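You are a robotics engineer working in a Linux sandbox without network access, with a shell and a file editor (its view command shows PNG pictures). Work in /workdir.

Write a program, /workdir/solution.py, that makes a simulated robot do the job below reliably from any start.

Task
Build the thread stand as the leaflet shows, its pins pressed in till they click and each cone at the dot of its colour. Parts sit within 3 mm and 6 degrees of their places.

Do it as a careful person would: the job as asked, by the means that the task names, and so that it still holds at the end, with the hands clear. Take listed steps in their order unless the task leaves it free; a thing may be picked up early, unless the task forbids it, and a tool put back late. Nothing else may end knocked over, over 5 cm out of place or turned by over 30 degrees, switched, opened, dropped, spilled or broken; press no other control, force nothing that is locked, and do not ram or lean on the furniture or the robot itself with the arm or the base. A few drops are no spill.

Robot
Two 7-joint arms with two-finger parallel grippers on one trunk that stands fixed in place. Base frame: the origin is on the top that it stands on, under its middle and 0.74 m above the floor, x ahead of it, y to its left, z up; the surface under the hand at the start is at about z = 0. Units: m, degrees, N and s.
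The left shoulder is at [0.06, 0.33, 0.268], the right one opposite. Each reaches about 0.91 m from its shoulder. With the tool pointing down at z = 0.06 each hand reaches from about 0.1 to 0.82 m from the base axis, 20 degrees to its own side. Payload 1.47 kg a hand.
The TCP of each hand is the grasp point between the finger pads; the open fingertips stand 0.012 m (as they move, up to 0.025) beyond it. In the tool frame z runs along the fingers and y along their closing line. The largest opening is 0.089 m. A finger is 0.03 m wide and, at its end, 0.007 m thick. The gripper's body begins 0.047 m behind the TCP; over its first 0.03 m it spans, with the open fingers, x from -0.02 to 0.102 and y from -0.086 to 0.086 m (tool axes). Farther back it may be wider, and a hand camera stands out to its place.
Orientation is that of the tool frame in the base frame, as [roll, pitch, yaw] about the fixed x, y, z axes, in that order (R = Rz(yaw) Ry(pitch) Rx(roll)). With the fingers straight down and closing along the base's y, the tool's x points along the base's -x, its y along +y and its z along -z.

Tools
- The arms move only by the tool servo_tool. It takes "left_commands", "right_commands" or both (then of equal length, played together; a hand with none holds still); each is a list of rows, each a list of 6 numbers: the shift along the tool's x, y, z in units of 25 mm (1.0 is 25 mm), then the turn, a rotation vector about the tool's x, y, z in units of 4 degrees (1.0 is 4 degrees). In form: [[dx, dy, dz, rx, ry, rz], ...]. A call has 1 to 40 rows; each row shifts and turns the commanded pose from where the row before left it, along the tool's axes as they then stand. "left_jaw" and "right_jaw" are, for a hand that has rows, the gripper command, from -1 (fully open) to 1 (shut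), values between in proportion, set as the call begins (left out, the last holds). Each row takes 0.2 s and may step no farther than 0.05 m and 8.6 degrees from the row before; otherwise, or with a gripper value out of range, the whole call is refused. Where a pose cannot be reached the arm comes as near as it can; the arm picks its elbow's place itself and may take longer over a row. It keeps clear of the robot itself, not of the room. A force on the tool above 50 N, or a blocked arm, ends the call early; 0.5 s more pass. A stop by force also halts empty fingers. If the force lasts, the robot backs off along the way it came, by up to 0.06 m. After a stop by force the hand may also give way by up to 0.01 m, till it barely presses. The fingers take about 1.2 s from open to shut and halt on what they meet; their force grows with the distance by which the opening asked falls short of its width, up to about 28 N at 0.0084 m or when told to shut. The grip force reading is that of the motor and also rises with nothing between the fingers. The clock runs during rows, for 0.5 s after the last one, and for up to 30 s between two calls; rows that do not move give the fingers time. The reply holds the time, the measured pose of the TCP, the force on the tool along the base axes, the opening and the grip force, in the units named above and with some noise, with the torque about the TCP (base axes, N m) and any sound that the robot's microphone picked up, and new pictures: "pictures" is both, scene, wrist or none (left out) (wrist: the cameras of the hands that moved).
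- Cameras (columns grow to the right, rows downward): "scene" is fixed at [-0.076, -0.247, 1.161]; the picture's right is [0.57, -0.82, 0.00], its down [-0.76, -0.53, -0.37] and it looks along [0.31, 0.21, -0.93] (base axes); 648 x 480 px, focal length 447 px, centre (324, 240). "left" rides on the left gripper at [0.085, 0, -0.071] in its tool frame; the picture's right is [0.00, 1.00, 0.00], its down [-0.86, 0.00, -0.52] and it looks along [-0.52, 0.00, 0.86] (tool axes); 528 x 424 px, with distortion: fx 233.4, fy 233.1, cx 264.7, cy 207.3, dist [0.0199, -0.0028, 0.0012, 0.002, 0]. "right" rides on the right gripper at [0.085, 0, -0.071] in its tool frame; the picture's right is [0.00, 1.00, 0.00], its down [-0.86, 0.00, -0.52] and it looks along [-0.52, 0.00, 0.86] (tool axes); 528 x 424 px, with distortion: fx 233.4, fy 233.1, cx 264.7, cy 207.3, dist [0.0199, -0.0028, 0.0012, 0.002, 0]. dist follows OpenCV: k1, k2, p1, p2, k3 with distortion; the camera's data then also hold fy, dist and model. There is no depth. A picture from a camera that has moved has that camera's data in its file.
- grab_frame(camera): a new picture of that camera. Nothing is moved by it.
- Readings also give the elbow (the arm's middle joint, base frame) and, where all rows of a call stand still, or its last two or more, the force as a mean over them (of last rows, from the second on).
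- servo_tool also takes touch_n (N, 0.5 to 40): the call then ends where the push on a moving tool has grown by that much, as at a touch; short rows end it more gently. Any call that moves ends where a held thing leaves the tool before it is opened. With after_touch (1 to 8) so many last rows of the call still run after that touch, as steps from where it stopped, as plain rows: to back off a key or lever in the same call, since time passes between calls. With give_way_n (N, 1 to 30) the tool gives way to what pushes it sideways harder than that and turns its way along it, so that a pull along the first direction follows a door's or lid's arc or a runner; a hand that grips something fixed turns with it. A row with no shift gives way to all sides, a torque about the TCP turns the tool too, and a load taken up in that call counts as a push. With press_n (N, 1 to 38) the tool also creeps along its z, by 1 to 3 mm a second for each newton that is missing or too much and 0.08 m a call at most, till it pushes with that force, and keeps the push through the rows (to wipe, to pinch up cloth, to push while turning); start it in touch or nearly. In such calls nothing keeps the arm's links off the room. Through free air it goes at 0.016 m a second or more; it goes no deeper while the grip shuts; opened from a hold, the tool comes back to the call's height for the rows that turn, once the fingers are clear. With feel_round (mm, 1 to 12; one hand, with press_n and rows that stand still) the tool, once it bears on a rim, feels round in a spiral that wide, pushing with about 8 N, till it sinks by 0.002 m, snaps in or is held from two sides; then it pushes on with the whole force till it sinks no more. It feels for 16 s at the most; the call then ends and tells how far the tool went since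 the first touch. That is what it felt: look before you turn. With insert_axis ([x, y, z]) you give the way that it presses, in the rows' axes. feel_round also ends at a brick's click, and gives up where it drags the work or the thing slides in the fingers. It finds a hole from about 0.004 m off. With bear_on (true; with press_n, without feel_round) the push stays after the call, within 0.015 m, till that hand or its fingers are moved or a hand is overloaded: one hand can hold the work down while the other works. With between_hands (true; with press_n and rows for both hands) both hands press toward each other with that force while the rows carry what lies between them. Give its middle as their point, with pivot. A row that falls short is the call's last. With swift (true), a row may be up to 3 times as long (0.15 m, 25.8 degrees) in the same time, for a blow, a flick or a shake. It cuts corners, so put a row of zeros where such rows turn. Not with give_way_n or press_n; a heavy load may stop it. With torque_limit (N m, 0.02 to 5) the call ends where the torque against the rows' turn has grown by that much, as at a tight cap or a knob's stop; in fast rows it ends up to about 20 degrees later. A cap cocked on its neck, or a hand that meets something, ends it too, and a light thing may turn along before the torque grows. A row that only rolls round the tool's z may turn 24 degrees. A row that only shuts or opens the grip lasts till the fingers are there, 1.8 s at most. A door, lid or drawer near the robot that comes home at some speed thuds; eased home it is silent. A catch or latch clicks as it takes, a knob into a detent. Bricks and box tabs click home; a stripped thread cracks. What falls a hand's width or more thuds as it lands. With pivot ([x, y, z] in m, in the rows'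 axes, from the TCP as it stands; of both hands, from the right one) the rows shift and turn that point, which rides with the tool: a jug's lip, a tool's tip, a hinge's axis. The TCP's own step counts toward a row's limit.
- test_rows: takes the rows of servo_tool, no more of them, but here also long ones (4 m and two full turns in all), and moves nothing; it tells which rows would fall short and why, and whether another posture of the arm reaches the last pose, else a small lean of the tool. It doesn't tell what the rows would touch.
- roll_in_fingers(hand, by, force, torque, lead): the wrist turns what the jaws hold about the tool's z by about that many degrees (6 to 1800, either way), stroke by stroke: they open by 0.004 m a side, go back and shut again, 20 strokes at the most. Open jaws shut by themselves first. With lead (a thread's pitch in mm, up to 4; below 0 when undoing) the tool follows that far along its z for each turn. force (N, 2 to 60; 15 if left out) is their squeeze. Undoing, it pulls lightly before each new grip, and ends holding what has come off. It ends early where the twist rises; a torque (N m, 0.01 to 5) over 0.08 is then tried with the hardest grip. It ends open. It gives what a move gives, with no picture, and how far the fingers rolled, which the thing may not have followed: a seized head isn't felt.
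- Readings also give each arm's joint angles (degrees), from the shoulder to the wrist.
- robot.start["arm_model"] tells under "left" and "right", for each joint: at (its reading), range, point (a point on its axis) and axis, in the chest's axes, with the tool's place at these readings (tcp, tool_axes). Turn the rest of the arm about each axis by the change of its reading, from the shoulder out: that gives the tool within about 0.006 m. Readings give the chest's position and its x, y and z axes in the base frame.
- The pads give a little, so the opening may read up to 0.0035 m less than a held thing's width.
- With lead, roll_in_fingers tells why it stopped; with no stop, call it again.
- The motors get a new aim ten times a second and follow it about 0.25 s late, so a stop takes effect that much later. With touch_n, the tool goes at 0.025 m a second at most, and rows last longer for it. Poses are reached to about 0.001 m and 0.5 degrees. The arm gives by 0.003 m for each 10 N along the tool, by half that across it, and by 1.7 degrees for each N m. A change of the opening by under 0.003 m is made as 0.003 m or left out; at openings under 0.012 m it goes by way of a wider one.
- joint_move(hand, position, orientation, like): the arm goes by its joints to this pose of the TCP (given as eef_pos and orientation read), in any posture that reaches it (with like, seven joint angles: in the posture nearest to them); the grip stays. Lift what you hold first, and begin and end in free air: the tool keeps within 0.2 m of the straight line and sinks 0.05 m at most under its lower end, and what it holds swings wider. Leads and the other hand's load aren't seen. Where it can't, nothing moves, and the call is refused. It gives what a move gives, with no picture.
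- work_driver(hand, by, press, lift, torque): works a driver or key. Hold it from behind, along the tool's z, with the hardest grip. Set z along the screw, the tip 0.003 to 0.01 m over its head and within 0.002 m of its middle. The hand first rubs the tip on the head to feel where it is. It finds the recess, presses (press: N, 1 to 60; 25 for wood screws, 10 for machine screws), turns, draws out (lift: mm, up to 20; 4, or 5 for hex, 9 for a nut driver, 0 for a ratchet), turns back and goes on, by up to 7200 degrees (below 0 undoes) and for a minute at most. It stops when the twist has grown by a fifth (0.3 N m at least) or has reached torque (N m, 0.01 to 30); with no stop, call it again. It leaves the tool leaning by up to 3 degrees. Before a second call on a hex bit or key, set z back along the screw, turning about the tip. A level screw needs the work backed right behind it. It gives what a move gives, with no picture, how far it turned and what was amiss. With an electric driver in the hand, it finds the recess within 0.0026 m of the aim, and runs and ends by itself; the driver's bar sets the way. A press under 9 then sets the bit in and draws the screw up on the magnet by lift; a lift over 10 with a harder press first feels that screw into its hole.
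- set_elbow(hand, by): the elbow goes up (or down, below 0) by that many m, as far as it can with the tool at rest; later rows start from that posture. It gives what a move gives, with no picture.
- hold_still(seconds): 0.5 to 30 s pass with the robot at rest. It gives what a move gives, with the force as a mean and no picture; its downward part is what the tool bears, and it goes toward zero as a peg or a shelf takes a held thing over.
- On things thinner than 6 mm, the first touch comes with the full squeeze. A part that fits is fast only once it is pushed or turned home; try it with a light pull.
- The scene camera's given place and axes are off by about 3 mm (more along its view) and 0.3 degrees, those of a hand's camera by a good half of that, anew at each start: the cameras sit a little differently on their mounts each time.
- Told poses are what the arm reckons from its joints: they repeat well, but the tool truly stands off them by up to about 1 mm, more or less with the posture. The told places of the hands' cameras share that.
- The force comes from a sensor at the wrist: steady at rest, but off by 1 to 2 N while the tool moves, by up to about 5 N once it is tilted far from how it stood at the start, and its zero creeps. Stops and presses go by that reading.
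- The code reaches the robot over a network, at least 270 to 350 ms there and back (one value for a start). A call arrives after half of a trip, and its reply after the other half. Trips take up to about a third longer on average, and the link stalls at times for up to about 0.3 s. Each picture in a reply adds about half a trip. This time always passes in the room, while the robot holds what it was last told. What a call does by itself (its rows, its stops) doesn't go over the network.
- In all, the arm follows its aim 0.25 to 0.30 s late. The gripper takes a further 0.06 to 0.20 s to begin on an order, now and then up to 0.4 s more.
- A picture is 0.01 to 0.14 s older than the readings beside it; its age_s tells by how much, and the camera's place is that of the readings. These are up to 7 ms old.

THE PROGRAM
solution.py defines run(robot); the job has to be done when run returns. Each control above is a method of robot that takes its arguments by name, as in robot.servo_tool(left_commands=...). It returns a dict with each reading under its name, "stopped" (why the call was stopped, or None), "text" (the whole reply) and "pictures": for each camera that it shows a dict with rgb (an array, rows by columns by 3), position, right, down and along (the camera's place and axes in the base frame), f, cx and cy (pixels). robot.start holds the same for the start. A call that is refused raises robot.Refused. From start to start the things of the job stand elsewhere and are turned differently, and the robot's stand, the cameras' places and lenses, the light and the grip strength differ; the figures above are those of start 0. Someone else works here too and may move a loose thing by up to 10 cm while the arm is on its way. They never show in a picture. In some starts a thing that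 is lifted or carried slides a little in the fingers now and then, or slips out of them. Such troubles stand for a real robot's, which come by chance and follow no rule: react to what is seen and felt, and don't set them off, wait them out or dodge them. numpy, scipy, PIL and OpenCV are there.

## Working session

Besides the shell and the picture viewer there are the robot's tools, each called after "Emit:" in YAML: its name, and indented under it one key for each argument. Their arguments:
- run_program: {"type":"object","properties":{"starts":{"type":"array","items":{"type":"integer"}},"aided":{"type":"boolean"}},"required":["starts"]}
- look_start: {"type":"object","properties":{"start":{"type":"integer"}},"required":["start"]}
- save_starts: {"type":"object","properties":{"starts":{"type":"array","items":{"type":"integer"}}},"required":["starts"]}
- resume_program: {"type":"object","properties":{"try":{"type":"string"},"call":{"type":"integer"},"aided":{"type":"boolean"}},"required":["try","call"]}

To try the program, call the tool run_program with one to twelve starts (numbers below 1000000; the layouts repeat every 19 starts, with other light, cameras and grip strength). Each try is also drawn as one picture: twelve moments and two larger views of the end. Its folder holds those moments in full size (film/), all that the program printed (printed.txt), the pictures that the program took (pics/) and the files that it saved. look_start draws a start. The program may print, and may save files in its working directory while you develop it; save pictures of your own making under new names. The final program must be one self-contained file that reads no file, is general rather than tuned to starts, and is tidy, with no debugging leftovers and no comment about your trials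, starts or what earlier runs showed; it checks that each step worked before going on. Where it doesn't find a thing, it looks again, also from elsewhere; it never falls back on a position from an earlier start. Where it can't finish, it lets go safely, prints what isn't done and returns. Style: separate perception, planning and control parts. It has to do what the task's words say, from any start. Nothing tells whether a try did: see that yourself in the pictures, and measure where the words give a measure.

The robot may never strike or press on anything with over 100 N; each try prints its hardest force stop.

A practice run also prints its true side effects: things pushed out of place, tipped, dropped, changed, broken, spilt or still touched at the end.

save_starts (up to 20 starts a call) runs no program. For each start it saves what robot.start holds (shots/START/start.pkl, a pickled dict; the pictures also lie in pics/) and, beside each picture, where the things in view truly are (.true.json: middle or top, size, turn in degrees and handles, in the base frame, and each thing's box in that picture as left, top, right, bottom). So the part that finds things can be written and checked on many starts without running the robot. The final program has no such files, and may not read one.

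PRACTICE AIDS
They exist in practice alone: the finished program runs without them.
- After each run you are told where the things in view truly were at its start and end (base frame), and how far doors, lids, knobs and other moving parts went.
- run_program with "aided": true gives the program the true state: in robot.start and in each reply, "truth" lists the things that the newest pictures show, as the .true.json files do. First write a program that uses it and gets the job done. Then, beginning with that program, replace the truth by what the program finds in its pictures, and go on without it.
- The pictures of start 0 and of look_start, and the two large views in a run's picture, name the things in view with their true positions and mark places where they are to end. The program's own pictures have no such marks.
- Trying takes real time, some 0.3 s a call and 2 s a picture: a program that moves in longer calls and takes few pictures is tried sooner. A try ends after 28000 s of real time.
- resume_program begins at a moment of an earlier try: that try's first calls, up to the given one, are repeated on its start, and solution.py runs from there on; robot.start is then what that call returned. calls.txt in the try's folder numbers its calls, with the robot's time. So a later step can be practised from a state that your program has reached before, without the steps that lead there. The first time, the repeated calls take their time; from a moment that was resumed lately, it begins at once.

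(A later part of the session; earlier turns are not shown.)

```bash
cd /workdir; cat dev/p1_geom.py dev/p2_arm.py
```

```text
import itertools
from dataclasses import dataclass, field

import cv2
import numpy as np
from scipy import ndimage
from scipy.optimize import least_squares
from scipy.spatial.transform import Rotation

# =====================================================================================
# Geometry helpers
# =====================================================================================

EX, EY, EZ = np.eye(3)
FLIP = np.diag([1.0, -1.0, -1.0])
HANDS = ("left", "right")


def vec(*values):
    return np.array(values, float)


def unit(v):
    v = np.asarray(v, float)
    return v / np.maximum(np.linalg.norm(v, axis=-1, keepdims=True), 1e-12)


def norm(v):
    return float(np.linalg.norm(v))


def _turn(angle, i, j):
    c, s = np.cos(angle), np.sin(angle)
    out = np.zeros(np.shape(angle) + (3, 3))
    out[..., 3 - i - j, 3 - i - j] = 1
    out[..., i, i] = out[..., j, j] = c
    out[..., j, i], out[..., i, j] = s, -s
    return out


def rot_x(angle):
    return _turn(angle, 1, 2)


def rot_y(angle):
    return _turn(angle, 2, 0)


def rot_z(angle):
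    return _turn(angle, 0, 1)


def rot_of(rotvec):
    return cv2.Rodrigues(np.asarray(rotvec, float))[0]


def rotvec_of(matrix):
    return Rotation.from_matrix(matrix).as_rotvec()


def rot_between(a, b):
    """The smallest rotation that takes direction a to direction b."""
    axis = np.cross(unit(a), unit(b))
    if norm(axis) < 1e-9 and np.dot(a, b) < 0:
        return rot_of(np.pi * unit(np.cross(a, EX if abs(unit(a)[0]) < 0.9 else EY)))
    return rot_of(unit(axis) * np.arctan2(norm(axis), unit(a) @ unit(b)))


def angle_between(a, b):
    return float(np.degrees(np.arccos(np.clip(unit(a) @ unit(b), -1, 1))))


class Pose:
    """A rigid placement: position p and rotation matrix R."""

    def __init__(self, p=(0, 0, 0), R=None):
        self.p = np.array(p, float)
        self.R = np.eye(3) if R is None else np.array(R, float)

    def __matmul__(self, other):
        if isinstance(other, Pose):
            return Pose(self.p + self.R @ other.p, self.R @ other.R)
        return np.asarray(other, float) @ self.R.T + self.p

    def inv(self):
        return Pose(-self.R.T @ self.p, self.R.T)

    def shifted(self, d):
        return Pose(self.p + d, self.R)

    def raised(self, dz):
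        return self.shifted(EZ * dz)

    def toward(self, other, t):
        turn = rot_of(t * rotvec_of(self.R.T @ other.R))
        return Pose(self.p + t * (other.p - self.p), self.R @ turn)

    def turn_to(self, other):
        return np.degrees(norm(rotvec_of(self.R.T @ other.R)))

    @property
    def axis(self):
        return self.R[:, 2]

    @property
    def yaw(self):
        return float(np.arctan2(self.R[1, 0], self.R[0, 0]))


def tool_down(heading, lean=0.0):
    """Tool orientation with the camera on the side `heading` (degrees about z).

    A positive lean tips the hand away from that side, which lifts the camera."""
    return rot_z(np.radians(heading)) @ FLIP @ rot_y(np.radians(lean))


# =====================================================================================
# Robot model: kinematics and hull
# =====================================================================================

SHOULDER = {"left": vec(0.06, 0.33, 0.268), "right": vec(0.06, -0.33, 0.268)}
JOINT_SIGN = {"left": vec(-1, 1, -1, -1, -1, 1, -1), "right": vec(1, 1, 1, -1, 1, 1, 1)}
JOINT_ZERO = vec(0, 0, 0, 180, 0, 0, 0)
JOINT_LOW = np.radians([-175, -116, -175, -1, -175, -95, -175])
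JOINT_HIGH = np.radians([175, 118, 175, 183, 175, 178, 175])
JOINT_COST = vec(1.0, 1.5, 1.0, 1.0, 0.6, 0.6, 0.35)
UPPER_ARM, FOREARM, WRIST = vec(0.0525, 0, 0.293), vec(0.0775, 0, -0.3425), vec(0.076, 0, -0.247)
FULL_OPENING = 0.0889
CAMERA_AT = vec(0.085, 0, -0.071)
CAMERA_LOOKS = vec(-0.5187, 0, 0.855)

# Capsules (link, end, end, radius) of the right arm; the left arm is its mirror image.
LINK_CAPSULES = (
    (0, (0, 0, -0.22), (0, 0, 0), 0.05),
    (1, (0, 0, 0), (0, 0.075, 0), 0.05),
    (1, (0, 0.075, 0.03), (0, 0.075, 0.11), 0.049),
    (1, (0, 0.04, 0.115), (0, 0, 0.115), 0.051),
    (1, (0, 0, 0.15), (0, 0, 0.19), 0.049),
    (2, (-0.0525, 0, -0.07), (0, 0.015, 0), 0.048),
    (2, (0, -0.05, 0), (0, -0.02, 0), 0.048),
    (3, (0, -0.078, 0), (0.0775, -0.07, -0.085), 0.048),
    (3, (0.0775, -0.035, -0.087), (0.0775, 0, -0.09), 0.048),
    (3, (0.0775, 0, -0.12), (0.0775, 0, -0.17), 0.045),
    (4, (0, -0.005, 0.15), (0, -0.055, 0.08), 0.036),
    (4, (0, -0.058, 0.055), (0, -0.065, 0), 0.036),
    (4, (0, -0.04, 0), (0, -0.02, 0), 0.04),
    (5, (0, 0, 0), (0.076, 0, 0), 0.043),
    (5, (0.076, 0, -0.025), (0.076, 0, -0.075), 0.043),
    (5, (0.025, 0, -0.015), (0.05, 0, -0.03), 0.04),
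)
LINK_PAIRS = ((0, 3), (0, 4), (0, 5), (0, 6), (1, 4), (1, 5), (1, 6), (2, 5), (2, 6), (3, 6), (4, 6))


def beads(a, b, radius, gap=None):
    """Spheres (x, y, z, radius) along a segment."""
    a, b = vec(*a), vec(*b)
    count = int(np.ceil(norm(b - a) / (gap or 0.75 * radius))) + 1
    return np.column_stack([np.linspace(a, b, count), np.full(count, radius)])


def link_spheres(hand):
    mirror = vec(1, -1 if hand == "left" else 1, 1, 1)
    return [np.vstack([beads(a, b, r) for k, a, b, r in LINK_CAPSULES if k == link]) * mirror
            for link in range(6)]


LINK_SPHERES = {hand: link_spheres(hand) for hand in HANDS}


def fingertip(opening):
    """How far the fingertips stand beyond the TCP at an opening."""
    return 0.055 * np.cos(np.arcsin((opening / 2 - 0.009) / 0.055)) - 0.0299


def hand_spheres(opening):
    """The gripper and its camera as spheres in the tool frame."""
    tip, half = fingertip(opening), opening / 2
    parts = [beads((0, 0, -0.15), (0, 0, -0.115), 0.039),
             beads((0, -0.022, -0.1), (0, 0.022, -0.1), 0.033),
             beads((0, -0.03, -0.073), (0, 0.03, -0.073), 0.027),
             beads((-0.04, 0, -0.11), (-0.04, 0, -0.095), 0.024),
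             beads((0.04, 0, -0.115), (0.075, 0, -0.092), 0.011),
             beads((0.092, 0, -0.082), (0.092, 0, -0.082), 0.023)]
    for s in (-1, 1):
        for x in (-0.0115, 0, 0.0115):
            y = s * (half + 0.0035)
            parts.append(beads((x, y, tip - 0.0035), (x, y, tip - 0.009), 0.0036, 0.006))
        for x in (-0.009, 0.009):
            y = s * (half + 0.007)
            parts.append(beads((x, y, tip - 0.017), (x, y, tip - 0.036), 0.007, 0.01))
            parts.append(beads((1.6 * x, s * 0.041, -0.059), (1.6 * x, s * 0.041, -0.059), 0.012))
        knuckle = (0, s * (half + 0.034), tip - 0.076)
        parts.append(beads((0, s * (half + 0.013), tip - 0.048), knuckle, 0.013, 0.012))
        parts.append(beads(knuckle, (0, s * 0.045, -0.087), 0.011, 0.014)[1:])
    return np.vstack(parts)


def joints_from(hand, reading):
    return np.radians(JOINT_SIGN[hand] * np.array(reading) + JOINT_ZERO)


def joints_as_read(hand, q):
    return (np.degrees(q) - JOINT_ZERO) * JOINT_SIGN[hand]


def link_frames(hand, q):
    """(origin, axes) of the seven links, the last being the tool, for postures q[..., 7]."""
    q = np.asarray(q)
    shoulder = np.broadcast_to(SHOULDER[hand], q.shape[:-1] + (3,))
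    r1 = rot_z(q[..., 0])
    r2 = r1 @ rot_y(q[..., 1])
    r3 = r2 @ rot_z(q[..., 2])
    r4 = r3 @ rot_y(-q[..., 3])
    r5 = r4 @ rot_z(-q[..., 4])
    r6 = r5 @ rot_y(q[..., 5])
    elbow = shoulder + r3 @ UPPER_ARM
    wrist = elbow + r4 @ FOREARM
    return [(shoulder, r1), (shoulder, r2), (elbow, r3), (elbow, r4), (wrist, r5), (wrist, r6),
            (wrist + r6 @ WRIST, r6 @ rot_z(-q[..., 6]) @ FLIP)]


def tool_pose(hand, q):
    return Pose(*link_frames(hand, q)[-1])


def jacobian(hand, q):
    frames = link_frames(hand, q)
    tcp = frames[-1][0]
    columns = []
    for (origin, axes), k, sign in zip(frames, (2, 1, 2, 1, 2, 1, 2), (1, 1, 1, -1, -1, 1, 1)):
        axis = sign * axes[..., k]
        columns.append(np.concatenate([np.cross(axis, tcp - origin), 0.25 * axis], -1))
    return np.stack(columns, -1)


def limit_margin(q):
    return np.minimum(q - JOINT_LOW, JOINT_HIGH - q).min(-1)


def postures_for(hand, pose, step=6.0):
    """All postures that reach a tool pose, sampled over the last joint (closed form)."""
    q7 = np.radians(np.arange(-170, 171, step))
    r6 = pose.R @ FLIP @ rot_z(q7)
    reach = pose.p - r6 @ WRIST - SHOULDER[hand]
    la, lb = norm(UPPER_ARM), norm(FOREARM)
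    cosine = ((reach ** 2).sum(1) - la ** 2 - lb ** 2) / (2 * la * lb)
    straight = np.arctan2(UPPER_ARM[2], UPPER_ARM[0]) - np.arctan2(FOREARM[2], FOREARM[0])
    q4 = straight - np.arccos(np.clip(cosine, -1, 1))
    bend = rot_y(-q4)
    u3 = unit(UPPER_ARM + bend @ FOREARM)
    v3 = np.cross(EY, u3)
    u, pitch_axis = unit(reach), r6[:, :, 1]
    along = (u * pitch_axis).sum(1)
    e1 = unit(pitch_axis - along[:, None] * u)
    c = -(bend[:, :, 2] * u3).sum(1) * along / (
        (bend[:, :, 2] * v3).sum(1) * np.sqrt(np.maximum(1 - along ** 2, 1e-12)) + 1e-12)
    valid = (np.abs(cosine) < 1) & (np.abs(c) <= 1)
    s = np.sqrt(np.maximum(1 - c ** 2, 0))
    local = np.stack([u3, np.broadcast_to(EY, u3.shape), v3], 1)
    found = []
    for side in (1, -1):
        v = c[:, None] * e1 + side * s[:, None] * np.cross(u, e1)
        r3 = np.stack([u, np.cross(u, v), v], 2) @ local
        rest = (r3 @ bend).transpose(0, 2, 1) @ r6
        q5, q6 = np.arctan2(rest[:, 0, 1], rest[:, 1, 1]), np.arctan2(-rest[:, 2, 0], rest[:, 2, 2])
        for flip in (1, -1):
            q1 = np.arctan2(flip * r3[:, 1, 2], flip * r3[:, 0, 2])
            q2 = flip * np.arccos(np.clip(r3[:, 2, 2], -1, 1))
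            q3 = np.arctan2(flip * r3[:, 2, 1], -flip * r3[:, 2, 0])
            found.append(np.stack([q1, q2, q3, q4, q5, q6, q7], 1)[valid])
    found = np.vstack(found)
    return found[limit_margin(found) > np.radians(4)]


def follow(hand, q, pose, rounds=4):
    """Postures that reach a pose from postures q[n, 7] by least joint motion, and what they miss by."""
    for _ in range(rounds + 1):
        p, axes = link_frames(hand, q)[-1]
        turn = 0.5 * np.cross(axes, pose.R, axisa=-2, axisb=-2).sum(-2)
        error = np.concatenate([pose.p - p, 0.25 * turn], -1)
        missed, reached = np.linalg.norm(error, axis=-1), q
        jac = jacobian(hand, q)
        jac_t = np.swapaxes(jac, -1, -2)
        q = q + (jac_t @ np.linalg.solve(jac @ jac_t + 1e-5 * np.eye(6), error[..., None]))[..., 0]
    return reached, missed
```

```bash
cd /workdir; cat dev/p3a_view.py dev/p4_plan.py
```

```text
# =====================================================================================
# Perception: pictures, outlines and their fit
# =====================================================================================


class View:
    """One picture with the camera that took it."""

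    def __init__(self, picture, camera, tool=None, hand_hull=None, mount=None):
        self.camera, self.tool = camera, tool
        axes = np.column_stack([picture["right"], picture["down"], picture["along"]])
        u, _, vt = np.linalg.svd(axes)
        self.told = Pose(picture["position"], u @ vt)
        self.pose = self.told @ (mount or Pose())
        self.focal = vec(picture["f"], picture.get("fy", picture["f"]))
        self.centre = vec(picture["cx"], picture["cy"])
        self.dist = np.array(picture.get("dist", np.zeros(5)), float)
        self.rgb = cv2.GaussianBlur(np.asarray(picture["rgb"], np.float32), (0, 0), 0.6)
        self.height, self.width = self.rgb.shape[:2]
        self.hidden_beyond = np.full((self.height, self.width), np.inf, np.float32)
        if hand_hull is not None:
            self._mask_hand(hand_hull)
        self._slopes = None

    def _mask_hand(self, hull):
        centres = self.tool @ hull[:, :3]
        depths = (centres - self.pose.p) @ self.pose.axis
        for centre, radius, depth in sorted(zip(centres, hull[:, 3], depths), key=lambda s: -s[2]):
            if depth > 1.5 * radius:
                sight = unit(centre - self.pose.p)
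                side = unit(np.cross(sight, self.pose.R[:, 1]))
                turn = np.linspace(0, 2 * np.pi, 12, endpoint=False)[:, None]
                rim = centre + (radius + 0.002) * (np.cos(turn) * side + np.sin(turn) * np.cross(sight, side))
                outline = self.project(rim)
                if outline.min() > -900:
                    cv2.fillConvexPoly(self.hidden_beyond, outline.round().astype(np.int32), float(depth - radius))

    def project(self, points, pose=None):
        pose = pose or self.pose
        local = (np.asarray(points) - pose.p) @ pose.R
        depth = np.maximum(local[..., 2], 1e-4)
        x, y = local[..., 0] / depth, local[..., 1] / depth
        k1, k2, p1, p2, k3 = self.dist
        r2 = np.minimum(x * x + y * y, 4.0)
        gain = 1 + r2 * (k1 + r2 * (k2 + r2 * k3))
        uv = np.stack([x * gain + 2 * p1 * x * y + p2 * (r2 + 2 * x * x),
                       y * gain + 2 * p2 * x * y + p1 * (r2 + 2 * y * y)], -1) * self.focal + self.centre
        return np.where((r2 < 4.0)[..., None], uv, -1000.0)

    def rays(self, uv):
        matrix = np.array([[self.focal[0], 0, self.centre[0]], [0, self.focal[1], self.centre[1]], [0, 0, 1]])
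        flat = cv2.undistortPoints(np.asarray(uv, float).reshape(-1, 1, 2), matrix, self.dist)[:, 0]
        return unit(np.column_stack([flat, np.ones(len(flat))]) @ self.pose.R.T)

    def on_level(self, uv, z):
        rays = self.rays(uv)
        return self.pose.p + rays * ((z - self.pose.p[2]) / np.minimum(rays[:, 2], -1e-3))[:, None]

    def shows(self, points, uv=None, border=3):
        """Which points lie in the picture and are not hidden by the own hand."""
        uv = self.project(points) if uv is None else uv
        inside = ((uv > border) & (uv < vec(self.width, self.height) - 1 - border)).all(-1)
        column = np.clip(uv[..., 0], 0, self.width - 1).astype(np.intp)
        row = np.clip(uv[..., 1], 0, self.height - 1).astype(np.intp)
        return inside & ((points - self.pose.p) @ self.pose.axis < self.hidden_beyond[row, column])

    def colours(self, uv):
        grid = np.asarray(uv, np.float32).reshape(-1, uv.shape[-2], 2)
        out = cv2.remap(self.rgb, grid[..., 0], grid[..., 1], cv2.INTER_CUBIC, borderMode=cv2.BORDER_REPLICATE)
        return out.reshape(uv.shape[:-1] + (3,))


ANY = vec(0, 0, 0)
BRIGHT = vec(1, 1, 1) / np.sqrt(3)
DARK = -BRIGHT


@dataclass
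class Outline:
    """Sample points on the edges of a part, in the part's frame.

    A point with a `radius` lies on the axis of a round body and stands for one of its two flanks.
    Other points are seen when one of their two `faces` is; `tone` is how the inner side differs."""
    point: np.ndarray
    along: np.ndarray
    outward: np.ndarray
    faces: np.ndarray
    radius: np.ndarray
    taper: np.ndarray
    tone: np.ndarray

    def _columns(self):
        return [self.point, self.along, self.outward, self.faces, self.radius, self.taper, self.tone]

    def __add__(self, other):
        return Outline(*[np.concatenate(pair) for pair in zip(self._columns(), other._columns())])

    def __getitem__(self, chosen):
        return Outline(*[column[chosen] for column in self._columns()])

    def __len__(self):
        return len(self.point)

    def moved(self, pose):
        turned = [column @ pose.R.T for column in (self.along, self.outward, self.faces)]
        return Outline(pose @ self.point, *turned, self.radius, self.taper, self.tone)

    def seen_from(self, eye):
        """(points, tangents, outward directions, visibility) for eyes [..., 3] in the part's frame."""
        sight = np.asarray(eye)[..., None, :] - self.point
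        towards = unit(sight)
        facing = np.maximum((towards * self.faces[:, 0]).sum(-1), (towards * self.faces[:, 1]).sum(-1)) > 0.08
        is_flank = self.radius != 0
        if not is_flank.any():
            return [np.broadcast_to(a, sight.shape) for a in (self.point, self.along, self.outward)] + [facing]
        height = (sight * self.along).sum(-1)
        radial = sight - height[..., None] * self.along
        cosine = (np.abs(self.radius) - self.taper * height) / np.maximum(np.linalg.norm(radial, axis=-1), 1e-9)
        sine = np.sign(self.radius) * np.sqrt(np.maximum(1 - cosine ** 2, 0))
        radial = unit(radial)
        normal = cosine[..., None] * radial + sine[..., None] * np.cross(self.along, radial)
        return (self.point + np.abs(self.radius)[:, None] * normal, self.along - self.taper[:, None] * normal,
                np.where(is_flank[:, None], normal, self.outward), np.where(is_flank, np.abs(cosine) < 0.85, facing))


def _outline(point, along, outward, face_a, face_b, tone, radius=0.0, taper=0.0):
    point, along, outward, face_a, face_b, tone = np.broadcast_arrays(point, along, outward, face_a, face_b, tone)
    count = len(point)
    return Outline(point, along, outward, np.stack([face_a, face_b], 1), np.zeros(count) + radius,
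                   np.zeros(count) + taper, tone)


def ring(radius, z, count, tone=ANY, face=1, wall=None, at=(0, 0)):
    """A circle on a face that looks up (1) or down (-1); with `wall`, also seen with a wall of that taper."""
    turn = (np.arange(count) + 0.5) * 2 * np.pi / count
    out = np.column_stack([np.cos(turn), np.sin(turn), np.zeros(count)])
    side = face * EZ if wall is None else unit(out + wall * EZ)
    return _outline(vec(*at, z) + radius * out, np.cross(EZ, out), out, face * EZ, side, tone)


def flanks(low, high, count, tone=ANY):
    """Both flanks of a round body about z, from (radius, z) low to (radius, z) high."""
    share = np.tile((np.arange(count) + 0.5) / count, 2)
    radius = (low[0] + share * (high[0] - low[0])) * np.repeat([1, -1], count)
    points = np.outer(low[1] + share * (high[1] - low[1]), EZ)
    return _outline(points, EZ, EX, EZ, EZ, tone, radius, (low[0] - high[0]) / (high[1] - low[1]))


def crease(a, b, count, face_a, face_b, tone=ANY, outward=None):
    share = ((np.arange(count) + 0.5) / count)[:, None]
    a, b = vec(*a), vec(*b)
    outward = face_a + face_b if outward is None else outward
    return _outline(a + share * (b - a), unit(b - a), outward, face_a, face_b, tone)


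def box_edges(low, high, counts, tone=ANY):
    """The twelve edges of a box, with counts[k] points on those along axis k."""
    corners, parts = np.array([low, high], float), []
    for k in range(3):
        i, j = (k + 1) % 3, (k + 2) % 3
        for si, sj in itertools.product((0, 1), repeat=2):
            ends = corners.copy()
            ends[:, i], ends[:, j] = corners[si, i], corners[sj, j]
            if counts[k]:
                parts.append(crease(*ends, counts[k], (2 * si - 1) * np.eye(3)[i], (2 * sj - 1) * np.eye(3)[j], tone))
    return sum(parts[1:], parts[0])


def hidden_by(solids, eye, points, slack=0.002):
    """Which points have one of the solids between them and the eye."""
    hidden = np.zeros(len(points), bool)
    sight = eye - points
    length = np.linalg.norm(sight, axis=1)
    sight = sight / length[:, None]
    for solid in solids:
        gone = np.clip(((solid.pose.p - points) * sight).sum(1) - norm(solid.half), 0.004, length)
        active = np.flatnonzero(np.linalg.norm(np.cross(solid.pose.p - points, sight), axis=1) < norm(solid.half))
        for _ in range(14):
            if not len(active):
                break
            distance = solid.distance(points[active] + gone[active, None] * sight[active])
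            hidden[active[distance < slack]] = True
            gone[active] += distance
            active = active[(distance >= slack) & (gone[active] < length[active])]
    return hidden


@dataclass
class Matches:
    """Outline points of a part and where their edges were found in one view."""
    view: View
    points: np.ndarray
    normals: np.ndarray
    found: np.ndarray
    weights: np.ndarray

    def misses(self, pose, camera=None):
        return ((self.view.project(pose @ self.points, camera) - self.found) * self.normals).sum(1)


def match_edges(view, outline, pose, reach, screens=()):
    """Looks across each visible outline point, up to `reach` pixels, for the picture's edge."""
    points, along, outward, visible = outline.seen_from(pose.inv() @ view.pose.p)
    world = pose @ points
    visible = visible & view.shows(world)
    if screens and visible.any():
        visible[visible] = ~hidden_by(screens, view.pose.p, world[visible])
    if not visible.any():
        return None
    points, along, outward, tone = points[visible], along[visible], outward[visible], outline.tone[visible]
    uv = view.project(world[visible])
    tangent = unit(view.project(pose @ (points + 5e-4 * along)) - uv)
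    normal = tangent[:, ::-1] * vec(1, -1)
    normal *= np.where(((view.project(pose @ (points + 5e-4 * outward)) - uv) * normal).sum(1) < 0, -1, 1)[:, None]
    steps = np.arange(-np.ceil(reach) - 1.5, np.ceil(reach) + 1.6, 0.5)
    line = uv[:, None] + steps[:, None] * normal[:, None]
    colour = np.mean([view.colours(line + shift * tangent[:, None]) for shift in (-1.0, 0.0, 1.0)], 0)
    fall = (colour[:, :-2] - colour[:, 2:]) / (colour.mean((1, 2))[:, None, None] + 25)
    steps = steps[1:-1]
    strength = np.where(tone.any(1)[:, None], (fall * tone[:, None]).sum(-1), np.linalg.norm(fall, axis=-1))
    before, here, after = strength[:, :-2], strength[:, 1:-1], strength[:, 2:]
    rank = np.where((here >= before) & (here > after), here * np.exp(-(steps[1:-1] / reach) ** 2), 0)
    rows, best = np.arange(len(uv)), rank.argmax(1)
    a, b, c = before[rows, best], here[rows, best], after[rows, best]
    offset = steps[1:-1][best] + 0.25 * np.clip((a - c) / np.minimum(a - 2 * b + c, -1e-9), -1, 1)
    weights = np.where(rank[rows, best] > 0, np.clip((b - 0.012) / 0.05, 0, 1), 0)
    return Matches(view, points, normal, uv + offset[:, None] * normal, weights)


@dataclass
class Fit:
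    """A fitted pose, the share of the visible outline that found its edge, and how many points did."""
    pose: Pose
    support: float = 0.0
    count: float = 0.0
    change: np.ndarray = None
    spread: np.ndarray = None


def nudged(pose, change, frame=None):
    """A pose shifted by change[:3] and turned by change[3:], about the origin and axes of `frame`."""
    frame = frame or Pose(pose.p)
    return frame @ Pose(change[:3], rot_of(change[3:])) @ frame.inv() @ pose


def solve_robustly(misses, weights, change, play, tolerance, rounds=4):
    """Gauss-Newton steps on misses(change) in pixels, with `play` as the prior spread of each term."""
    free = np.flatnonzero(play > 0)
    for _ in range(rounds):
        miss = misses(change)
        slope = np.column_stack([(misses(change + 1e-5 * np.eye(len(change))[k]) - miss) / 1e-5 for k in free])
        trust = weights / (1 + (miss / tolerance) ** 2) ** 2 / 0.5 ** 2
        normal = slope.T @ (slope * trust[:, None]) + np.diag(play[free] ** -2.0)
        change = change.copy()
        change[free] -= np.linalg.solve(normal, slope.T @ (trust * miss) + change[free] / play[free] ** 2)
    spread = np.zeros(len(change))
    spread[free] = np.sqrt(np.diag(np.linalg.inv(normal)))
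    return change, spread


def fit_outline(views, outline, pose, play, frame=None, reaches=(4, 2.5, 1.5), screens=(), change=None):
    """Fits a part's pose to the views; `play` is its prior spread in shift and turn (see nudged)."""
    play = np.array(play, float)
    change, spread = np.zeros(6) if change is None else change, play
    for reach in reaches:
        current = nudged(pose, change, frame)
        sets = [m for m in (match_edges(view, outline, current, reach, screens) for view in views) if m]
        if not sets:
            return Fit(pose, change=np.zeros(6), spread=play)
        weights = np.concatenate([m.weights for m in sets])

        def misses(c):
            moved = nudged(pose, c, frame)
            return np.concatenate([m.misses(moved) for m in sets])

        change, spread = solve_robustly(misses, weights, change, play, 0.6 * reach, 3)
    agreeing = float((weights * np.exp(-0.5 * (misses(change) / 0.8) ** 2)).sum())
    return Fit(nudged(pose, change, frame), agreeing / len(weights), agreeing, change, spread)


# =====================================================================================
# Planning: free space, postures and paths
# =====================================================================================


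class Stuck(Exception):
    """A step cannot be carried out as things stand."""


@dataclass
class Solid:
    """A box with half sizes `half`; its upright edges are rounded by `corner`."""
    pose: Pose
    half: np.ndarray
    corner: float = 0.0

    def distance(self, points):
        local = np.abs((points - self.pose.p) @ self.pose.R) - self.half
        flat = local[:, :2] + self.corner
        side = np.hypot(*np.maximum(flat, 0).T) + np.minimum(flat.max(1), 0) - self.corner
        return (np.hypot(np.maximum(side, 0), np.maximum(local[:, 2], 0))
                + np.minimum(np.maximum(side, local[:, 2]), 0))

    def moved(self, pose):
        return Solid(pose @ self.pose, self.half, self.corner)


def block(low, high):
    low, high = vec(*low), vec(*high)
    return Solid(Pose((low + high) / 2), (high - low) / 2)


def drum(radius, bottom, top, at=(0, 0)):
    return Solid(Pose((*at, (bottom + top) / 2)), vec(radius, radius, (top - bottom) / 2), radius)


HEAD_POST = np.vstack([beads((0.005, 0, 0.02), (0.005, 0, 0.08), 0.05),
                       beads((-0.08, 0, 0.1), (0.065, 0, 0.1), 0.038),
                       beads((0.005, 0, 0.1), (-0.19, 0, 0.75), 0.03),
                       beads((-0.16, 0, 0.8), (-0.16, 0, 0.8), 0.11)])
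SIGHT = 0.04  # gaps wider than this do not matter


def placed_spheres(hand, q, tool):
    """The spheres of each link in the base frame, for postures q[n, 7]."""
    out = []
    for (origin, axes), local in zip(link_frames(hand, q), LINK_SPHERES[hand] + [tool]):
        out.append((origin[:, None] + local[:, :3] @ axes.transpose(0, 2, 1), local[:, 3]))
    return out


def sphere_gap(a, ra, b, rb):
    square = (a ** 2).sum(-1)[..., None] + (b ** 2).sum(-1)[..., None, :] - 2 * a @ np.swapaxes(b, -1, -2)
    return (np.sqrt(np.maximum(square, 0)) - ra[:, None] - rb).min((-1, -2))


class Space:
    """What one arm has to keep clear of."""

    def __init__(self, hand, solids, other_arm):
        self.hand, self.solids = hand, solids
        self.spheres = np.vstack([HEAD_POST, other_arm])

    def _gap(self, centres, radii):
        points, r = centres.reshape(-1, 3), np.tile(radii, len(centres))
        gap = np.full(len(points), SIGHT)
        low, high = points.min(0) - radii.max() - SIGHT, points.max(0) + radii.max() + SIGHT
        for solid in self.solids:
            extent = np.abs(solid.pose.R) @ solid.half
            if (solid.pose.p + extent > low).all() and (solid.pose.p - extent < high).all():
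                gap = np.minimum(gap, solid.distance(points) - r)
        gap = gap.reshape(len(centres), -1).min(1)
        reach = self.spheres[:, 3:]
        near = self.spheres[((self.spheres[:, :3] + reach > low) & (self.spheres[:, :3] - reach < high)).all(1)]
        if len(near):
            gap = np.minimum(gap, sphere_gap(centres, radii, near[:, :3], near[:, 3]) - 0.008)
        return gap

    def tool_gap(self, poses, tool):
        """Gap between the hand alone and the things around it, at each pose."""
        return self._gap(np.stack([pose @ tool[:, :3] for pose in poses]), tool[:, 3])

    def arm_gap(self, q, tool, with_tool=True):
        """Gap between the arm and everything else, itself included, in each posture."""
        links = placed_spheres(self.hand, np.atleast_2d(q), tool)
        gaps = [self._gap(*link) - 0.004 for link in links[1:6]]
        gaps += [sphere_gap(*links[i], *links[j]) - 0.004 for i, j in LINK_PAIRS]
        if with_tool:
            gaps.append(self._gap(*links[6]))
        return np.min(gaps, 0)


@dataclass
class Stroke:
    """One way to run the tool along straight lines through `poses`."""
    poses: list
    tool: np.ndarray
    cost: float = 0.0
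    note: object = None
    posture: np.ndarray = None

    def samples(self, spacing):
        out = [self.poses[0]]
        for a, b in zip(self.poses, self.poses[1:]):
            count = max(1, int(np.ceil(max(norm(b.p - a.p) / spacing, a.turn_to(b) / 15))))
            out += [a.toward(b, (i + 1) / count) for i in range(count)]
        return out


def posture_cost(hand, q):
    """Prefers the plain posture, away from joint limits and from a stretched or folded arm."""
    weakest = np.linalg.svd(jacobian(hand, q), compute_uv=False)[..., -1]
    return (4 * np.maximum(0.25 - limit_margin(q), 0) + 40 * np.maximum(0.05 - weakest, 0)
            + 0.15 * np.abs(q[..., 4]) + 0.15 * np.abs(q[..., 2]))


def best_stroke(space, strokes, start, least=0.001, roomy=0.012, tool_space=None):
    """The cheapest stroke with a posture in which the whole arm runs it freely, or None."""
    hand, options = space.hand, []
    for stroke in strokes:
        gap = (tool_space or space).tool_gap(stroke.samples(0.012), stroke.tool).min()
        if gap < least:
            continue
        postures = postures_for(hand, stroke.poses[0])
        if len(postures):
            travel = np.linalg.norm((postures - start) * JOINT_COST, axis=1)
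            costs = stroke.cost + 2 * max(1 - gap / roomy, 0) + 0.5 * travel + posture_cost(hand, postures)
            options.append((costs.min(), stroke, postures, costs))
    best, best_cost = None, np.inf
    for bound, stroke, postures, costs in sorted(options, key=lambda option: option[0]):
        if bound >= best_cost:
            break
        postures, costs = postures[costs < best_cost], costs[costs < best_cost]
        q, penalty = postures, np.zeros(len(postures))
        for pose in stroke.samples(0.04):
            before = q
            q, missed = follow(hand, q, pose)
            gap = space.arm_gap(q, stroke.tool, with_tool=False)
            penalty = np.maximum(penalty, 3 * np.maximum(1 - gap / 0.025, 0) ** 2 + posture_cost(hand, q))
            keep = ((missed < 3e-4) & (gap > 0.002) & (limit_margin(q) > np.radians(4))
                    & (np.abs(q - before).max(1) < 0.5))
            q, postures, costs, penalty = q[keep], postures[keep], costs[keep], penalty[keep]
            if not len(q):
                break
        if len(q):
            total = costs + penalty - posture_cost(hand, postures)
            if total.min() < best_cost:
                best, best_cost = stroke, total.min()
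                best.posture = postures[np.argmin(total)]
    return best


class PathFinder:
    """Joint-space paths: straight where that is free, else by two random trees."""

    def __init__(self, space, tool, start, goal, margin):
        self.space, self.tool, self.margin = space, tool, margin
        self.ends = np.array([start, goal])
        self.end_gaps = space.arm_gap(self.ends, tool)
        self.random = np.random.default_rng(0)

    def free_share(self, a, b):
        """The share of the way from a to b that is free; near the ends less room is asked for."""
        share = np.linspace(0, 1, int(np.abs((b - a) * JOINT_COST).sum() / 0.04) + 2)
        q = a + share[:, None] * (b - a)
        away = np.linalg.norm((q[:, None] - self.ends) * JOINT_COST, axis=2)
        needed = np.minimum(self.margin, (self.end_gaps - 0.001 + 0.015 * away).min(1))
        blocked = np.flatnonzero(self.space.arm_gap(q, self.tool) < needed)
        return 1.0 if not len(blocked) else share[max(blocked[0] - 2, 0)]

    def _grow(self, tree, target):
        nearest = int(np.argmin([norm((node - target) * JOINT_COST) for node, _ in tree]))
        origin = tree[nearest][0]
        share = self.free_share(origin, target)
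        if share * norm(target - origin) > 0.03 or share == 1:
            tree.append((origin + share * (target - origin), nearest))
        return share == 1

    def _shorten(self, path):
        for _ in range(2):
            short, i = [path[0]], 0
            while i < len(path) - 1:
                i = next(j for j in range(len(path) - 1, i, -1)
                         if j == i + 1 or self.free_share(path[i], path[j]) == 1)
                short.append(path[i])
            path = short[::-1]
        return path

    def _via(self, tries=60):
        """The shortest of some ways over one posture in between."""
        a, b = self.ends
        spread = self.random.uniform(0.1, 0.6, (tries * 3, 1)) * self.random.normal(size=(tries * 3, 7))
        vias = np.clip(a + self.random.uniform(0, 1, (tries * 3, 1)) * (b - a) + spread,
                       JOINT_LOW + 0.1, JOINT_HIGH - 0.1)
        vias = vias[self.space.arm_gap(vias, self.tool) > self.margin]
        lengths = sum(np.linalg.norm((vias - end) * JOINT_COST, axis=1) for end in self.ends)
        for via in vias[np.argsort(lengths)[:tries]]:
            if self.free_share(a, via) == 1 and self.free_share(b, via) == 1:
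                return [a, via, b]
        return None

    def find(self, rounds=300):
        if self.free_share(*self.ends) == 1:
            return list(self.ends)
        path = self._via()
        if path:
            return path
        trees = [[(end, -1)] for end in self.ends]
        for i in range(rounds):
            mine, other = trees[i % 2], trees[1 - i % 2]
            around = mine[self.random.integers(len(mine))][0]
            target = around + self.random.normal(size=7) * self.random.choice([0.25, 0.5, 0.9])
            count = len(mine)
            self._grow(mine, np.clip(target, JOINT_LOW + 0.1, JOINT_HIGH - 0.1))
            if len(mine) > count and self._grow(other, mine[-1][0]):
                halves = []
                for tree in trees:
                    chain, k = [], len(tree) - 1
                    while k >= 0:
                        chain.append(tree[k][0])
                        k = tree[k][1]
                    halves.append(chain)
                return self._shorten(halves[0][::-1] + halves[1][1:])
        return None


def split_for_joint_move(hand, a, b):
    """Cuts a joint-space line into pieces along which the tool neither swings wide nor sinks."""
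    points = link_frames(hand, np.linspace(a, b, 15))[-1][0]
    chord = np.linspace(points[0], points[-1], 15)
    swing = np.linalg.norm(points - chord, axis=1).max()
    if swing < 0.14 and points[:, 2].min() > min(points[0, 2], points[-1, 2]) - 0.035:
        return [b]
    middle = (a + b) / 2
    return split_for_joint_move(hand, a, middle) + split_for_joint_move(hand, middle, b)
```

```bash
cd /workdir; cat dev/xlib2.py dev/xlib3.py; cat dev/mont.py dev/cam.py dev/vt.py dev/lay.py
```

```text
import pickle, time
def rpy(o): return Rotation.from_euler('xyz', o, degrees=True).as_matrix()
class X:
    def __init__(s,robot,things=None):
        s.r=robot; s.last=robot.start; s.log=[]; s.aim={}; s.things={}; s.held={'left':None,'right':None}
        s.note(robot.start)
        pads=np.array([t['centre'] for t in s.things.get('felt pad',[])])
        s.dx,s.dy=things or (pads[:,0].max()-0.333,pads[:,1].max()-0.32)
    def note(s,r):
        T=r.get('truth') or []
        if isinstance(T,dict): T=T.get('things',T)
        for t in T:
            l=s.things.setdefault(t['name'],[])
            l[:]=[u for u in l if norm(vec(*u['centre'])-t['centre'])>0.02 and t['name'] in('felt pad','spool pin','cone holder')]+[t]
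    def q(s,h): return joints_from(h,s.last[h+'_joint angles'])
    def pose(s,h): return Pose(s.last[h+'_eef_pos'],rpy(s.last[h+'_orientation']))
    def tool(s,h,w=None):
        t=hand_spheres(s.last[h+'_opening'] if w is None else w)
        return t if s.held[h] is None else np.vstack([t,s.held[h]])
    def space(s,h,skip=None):
        o='left' if h=='right' else 'right'; dx,dy=s.dx,s.dy
        S=[block((-2,-2,-1),(2,2,0)),block((-2,0.565+dy,0),(2,2,2)),block((0.8+dx,-2,0),(2,2,2)),block((0.55+dx,-0.2+dy,0),(0.8,0.1+dy,0.11)),
           Solid(Pose((0.66+dx,0.31+dy,0.125),rot_y(0.55)),vec(0.02,0.22,0.165)),block((0.48+dx,0.14+dy,0),(0.52+dx,0.39+dy,0.11))]
        for n,l in s.things.items():
            for t in l:
                if skip is not None and norm(vec(*t['centre'])[:2]-skip[:2])<0.01: continue
                sz=vec(*t['size'])/2
                if 20<t['tilt']<160: sz=vec(0.06,0.06,0.03)
                if 'base' in n: S.append(Solid(Pose((*t['centre'][:2],0.01),rot_z(np.radians(t['yaw']))),vec(sz[0],sz[1],0.01))); sz=vec(0.012,0.012,sz[2])
                S.append(Solid(Pose(t['centre'],rot_z(np.radians(t['yaw']))),sz))
        oa=np.vstack([np.column_stack([c[0],r]) for c,r in placed_spheres(o,s.q(o)[None],s.tool(o))])
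        return Space(h,S,oa)
    def travel(s,h,q):
        path=PathFinder(s.space(h),s.tool(h),s.q(h),q,0.02).find()
        if path is None: print('NO PATH'); return False
        for a,b in zip(path,path[1:]):
            for c in split_for_joint_move(h,a,b):
                P=tool_pose(h,c); o=Rotation.from_matrix(P.R).as_euler('xyz',degrees=True)
                try: s.last=s.r.joint_move(hand=h,position=P.p.tolist(),orientation=o.tolist(),like=joints_as_read(h,c).tolist())
                except s.r.Refused as e: print('REFUSED',e,np.degrees(c).round()); return False
                d=np.degrees(np.abs(s.q(h)-c).max())
                if d>12 or s.last['stopped']: print('jm dev',round(d,1),s.last['stopped'],np.degrees(c).round(),np.degrees(s.q(h)).round())
                s.aim[h]=P
        return True
    def rows(s,a,b,step=0.04,n=None):
        n=n or max(1,int(np.ceil(max(norm(b.p-a.p)/step,a.turn_to(b)/7.5))))
        out=[]
        for i in range(n):
            d=a.toward(b,i/n).inv()@a.toward(b,(i+1)/n); out.append((d.p/0.025).tolist()+(np.degrees(rotvec_of(d.R))/4).tolist())
        return out
    def call(s,h,rows,w=None,**k):
        k[h+'_commands']=rows
        if w is not None: k[h+'_jaw']=float(np.clip(1-2*w/FULL_OPENING,-1,1))
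        s.last=s.r.servo_tool(**k); return s.last
    def go(s,h,P,w=None,step=0.03,say='',**k):
        r=s.call(h,s.rows(s.pose(h),P,step),w,**k)
        if say: s.say(h,say,P)
        return r
    def say(s,h,msg,P=None):
        r=s.last; extra=[l.replace('the force on the tool changed by as much as was asked','TOUCH').split('; the commanded')[0] for l in r['text'].split('\n') if not l.startswith(('left','right','time','chest','head','pictures'))]
        print(msg,'t',r['time'],'z',r[h+'_eef_pos'][2],'' if P is None else ((s.pose(h).p-P.p)*1e3).round(1),'F',r[h+'_force'],'w',r[h+'_opening'],r[h+'_grip_force'],extra or '')
    def jaw(s,h,w): return s.call(h,[[0]*6],w)
    def snap(s,h,name=None):
        r=s.r.grab_frame(camera=h); p=r['pictures'][h]; s.note(r)
        s.log.append(dict(name=name,cam=h,pic=p,last={k:v for k,v in s.last.items() if k not in('pictures','truth')},truth=r.get('truth')))
        return p
    def look(s,h,t,d,headings,lean,name=None,snap=True):
        st=[]
        for hd in headings:
            R=tool_down(hd,lean); st.append(Stroke([Pose(vec(*t)-d*R@CAMERA_LOOKS-R@CAMERA_AT,R)],s.tool(h)))
        b=best_stroke(s.space(h),st,s.q(h),least=0.012,roomy=0.03)
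        if b is None: print('no view',name); return
        if s.travel(h,b.posture) and snap: return s.snap(h,name)
    def add(s,name,c,size): s.things.setdefault(name,[]).append(dict(centre=list(c),size=size,tilt=0,yaw=0))
    def save(s): pickle.dump(s.log,open('log.pkl','wb'))
ST=(-0.135,-0.055,0.055,0.135)
BASE=None
for x_ in ST:
    p_=ring(0.011,0.0172,32,DARK,at=(x_,-0.048))+ring(0.00407,0.029,10,DARK,at=(x_,0)); BASE=p_ if BASE is None else BASE+p_
def calib(x,h):
    b=x.things['thread stand base'][0]; B=Pose((*b['centre'][:2],0),rot_z(np.radians(b['yaw'])))@Pose((0,0.006,0)); y=b['yaw']; V=[]
    for hd,lean,d in ((0,25,0.22),(90,0,0.2),(180,25,0.22),(270,0,0.2)):
        p=x.look(h,B@[0,-0.03,0.017],d,[y+hd+k for k in (-20,0,20)],lean,'cal')
        if p is not None: V.append(View(p,h,x.pose(h),x.tool(h)))
    c=np.zeros(12)
    for reach in (6,4,3,2,1.5):
        for v in V: v.pose=v.told@Pose(c[6:9],rot_of(c[9:]))
        sets=[match_edges(v,BASE,nudged(B,c[:6]),reach) for v in V]
        def misses(c): return np.concatenate([m.misses(nudged(B,c[:6]),m.view.told@Pose(c[6:9],rot_of(c[9:]))) for m in sets])
        c,sp=solve_robustly(misses,np.concatenate([m.weights for m in sets]),c,np.array([.01,.01,.001,0,0,.03,.002,.002,.003]+[.003]*3),0.6*reach)
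    print('calib',h,(c*1e3).round(2),np.median(np.abs(misses(c))).round(2))
    return nudged(B,c[:6]),Pose(c[6:9],rot_of(c[9:]))
def goto(x,h,mk,headings,w,skip=None):
    st=[Stroke(mk(hd),x.tool(h,w),note=hd) for hd in headings]
    b=best_stroke(x.space(h,skip),st,x.q(h),least=-0.03 if skip is None else 0.0)
    if b is None: print('NO STROKE'); return None
    x.travel(h,b.posture); return b
def tr(x,name,B):
    for t in x.log[-1]['truth'] or []:
        c=B.inv()@t['centre']
        if name in t['name'] and abs(c[1])<0.08 and abs(c[0])<0.2: print('   truth',t['name'],(c*1e3).round(),t['yaw'],t['tilt'],t['foot_top_z'])
import pickle,cv2,numpy as np,sys
def mont(ims,cols,path='/workdir/view/a.png'):
    h=max(i.shape[0] for i in ims); w=max(i.shape[1] for i in ims)
    ims=[cv2.copyMakeBorder(i,0,h-i.shape[0],0,w-i.shape[1],0) for i in ims]
    while len(ims)%cols: ims.append(np.zeros_like(ims[0]))
    cv2.imwrite(path,np.vstack([np.hstack(ims[i:i+cols]) for i in range(0,len(ims),cols)]))
def lab(im,t):
    im=np.ascontiguousarray(im); cv2.putText(im,str(t),(3,14),0,0.5,(0,255,255),1); return im
def crop(p,c=(264,190),r=(120,110),sc=2):
    return cv2.resize(p['rgb'][c[1]-r[1]:c[1]+r[1],c[0]-r[0]:c[0]+r[0],::-1],None,fx=sc,fy=sc,interpolation=cv2.INTER_CUBIC)[::-1,::-1]
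def load(r): return pickle.load(open(f'/workdir/runs/{r}/log.pkl','rb'))
import numpy as np, cv2, pickle, json
def proj(p,P):
    P=np.asarray(P,float); d=P-p['position']
    z=d@p['along']; x=d@p['right']/z; y=d@p['down']/z
    if 'dist' in p:
        k1,k2,p1,p2,k3=p['dist']; r2=x*x+y*y; g=1+k1*r2+k2*r2*r2+k3*r2**3
        x,y=x*g+2*p1*x*y+p2*(r2+2*x*x), y*g+p1*(r2+2*y*y)+2*p2*x*y
        bad=r2>4
    else: bad=z<0
    u=p['f']*x+p['cx']; v=p.get('fy',p['f'])*y+p['cy']
    bad=bad|(z<=0)
    return np.stack([np.where(bad,-1e4,u),np.where(bad,-1e4,v)],-1)
def ortho(p,z,x0,x1,y0,y1,res):
    xs=np.arange(x1,x0,-res); ys=np.arange(y1,y0,-res)
    P=np.stack(list(np.meshgrid(xs,ys,indexing='ij'))+[np.full((len(xs),len(ys)),z)],-1)
    uv=proj(p,P).astype(np.float32)
    return cv2.remap(p['rgb'],uv[...,0],uv[...,1],cv2.INTER_CUBIC)
def start(s): return pickle.load(open(f'/workdir/shots/{s}/start.pkl','rb'))
def truth(s):
    T={}
    for c in('scene','left','right'):
        for x in json.load(open(f'/workdir/shots/{s}/pics/000_{c}.true.json'))['things']:
            T[(x['name'],tuple(x['centre']))]=x
    return list(T.values())
import sys,pickle,time; sys.path.insert(0,'/workdir/dev')
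from mont import *
for f in ('p1_geom','p2_arm','p3a_view','p4_plan'): exec(open(f'/workdir/dev/{f}.py').read())
np.set_printoptions(suppress=True,linewidth=160,precision=2)
def rpy(o): return Rotation.from_euler('xyz', o, degrees=True).as_matrix()
def mkview(l,mount=None):
    h=l['cam']
    if h=='scene': return View(l['pic'],h)
    return View(l['pic'],h,Pose(l['last'][h+'_eef_pos'],rpy(l['last'][h+'_orientation'])),hand_spheres(l['last'][h+'_opening']),mount)
def show(v,items,c=None,r=(100,90),sc=3,gam=0.75):
    """items: list of (outline,pose,colour)"""
    c=v.project(items[0][1].p if c is None else c); c=np.clip(c,r,np.array([v.width,v.height])-r).astype(int); o=c-r
    im=cv2.resize(v.rgb[o[1]:o[1]+2*r[1],o[0]:o[0]+2*r[0],::-1],None,fx=sc,fy=sc,interpolation=cv2.INTER_CUBIC)
    im=np.ascontiguousarray((255*(np.clip(im,0,255)/255)**gam).astype(np.uint8))
    for ol,pose,col in items:
        P,_,_,vis=ol.seen_from(pose.inv()@v.pose.p); W=pose@P; vis=vis&v.shows(W)
        for uv in v.project(W[vis]): cv2.circle(im,tuple((((uv-o+0.5)*sc-0.5)*8).round().astype(int).tolist()),8,col,-1,cv2.LINE_AA,3)
    return im
import json,pickle,sys
for s in range(19):
    T={}
    for c in('scene','left','right'):
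        for x in json.load(open(f'shots/{s}/pics/000_{c}.true.json'))['things']:
            T[(x['name'],tuple(x['centre']))]=x
    print('---',s)
    by={}
    for (n,c),x in sorted(T.items()):
        by.setdefault(n,[]).append(f"{c[0]:.3f},{c[1]:.3f},{c[2]:.3f}"+(f" y{x['yaw']:.0f}" if n in('thread guide','thread stand base','guide mast') or x['tilt']>3 else '')+(f" T{x['tilt']}" if x['tilt'] else ''))
    print('  '+' | '.join(n.replace(' overlocking cone','').replace('thread ','')+': '+'; '.join(v) for n,v in by.items()))
```

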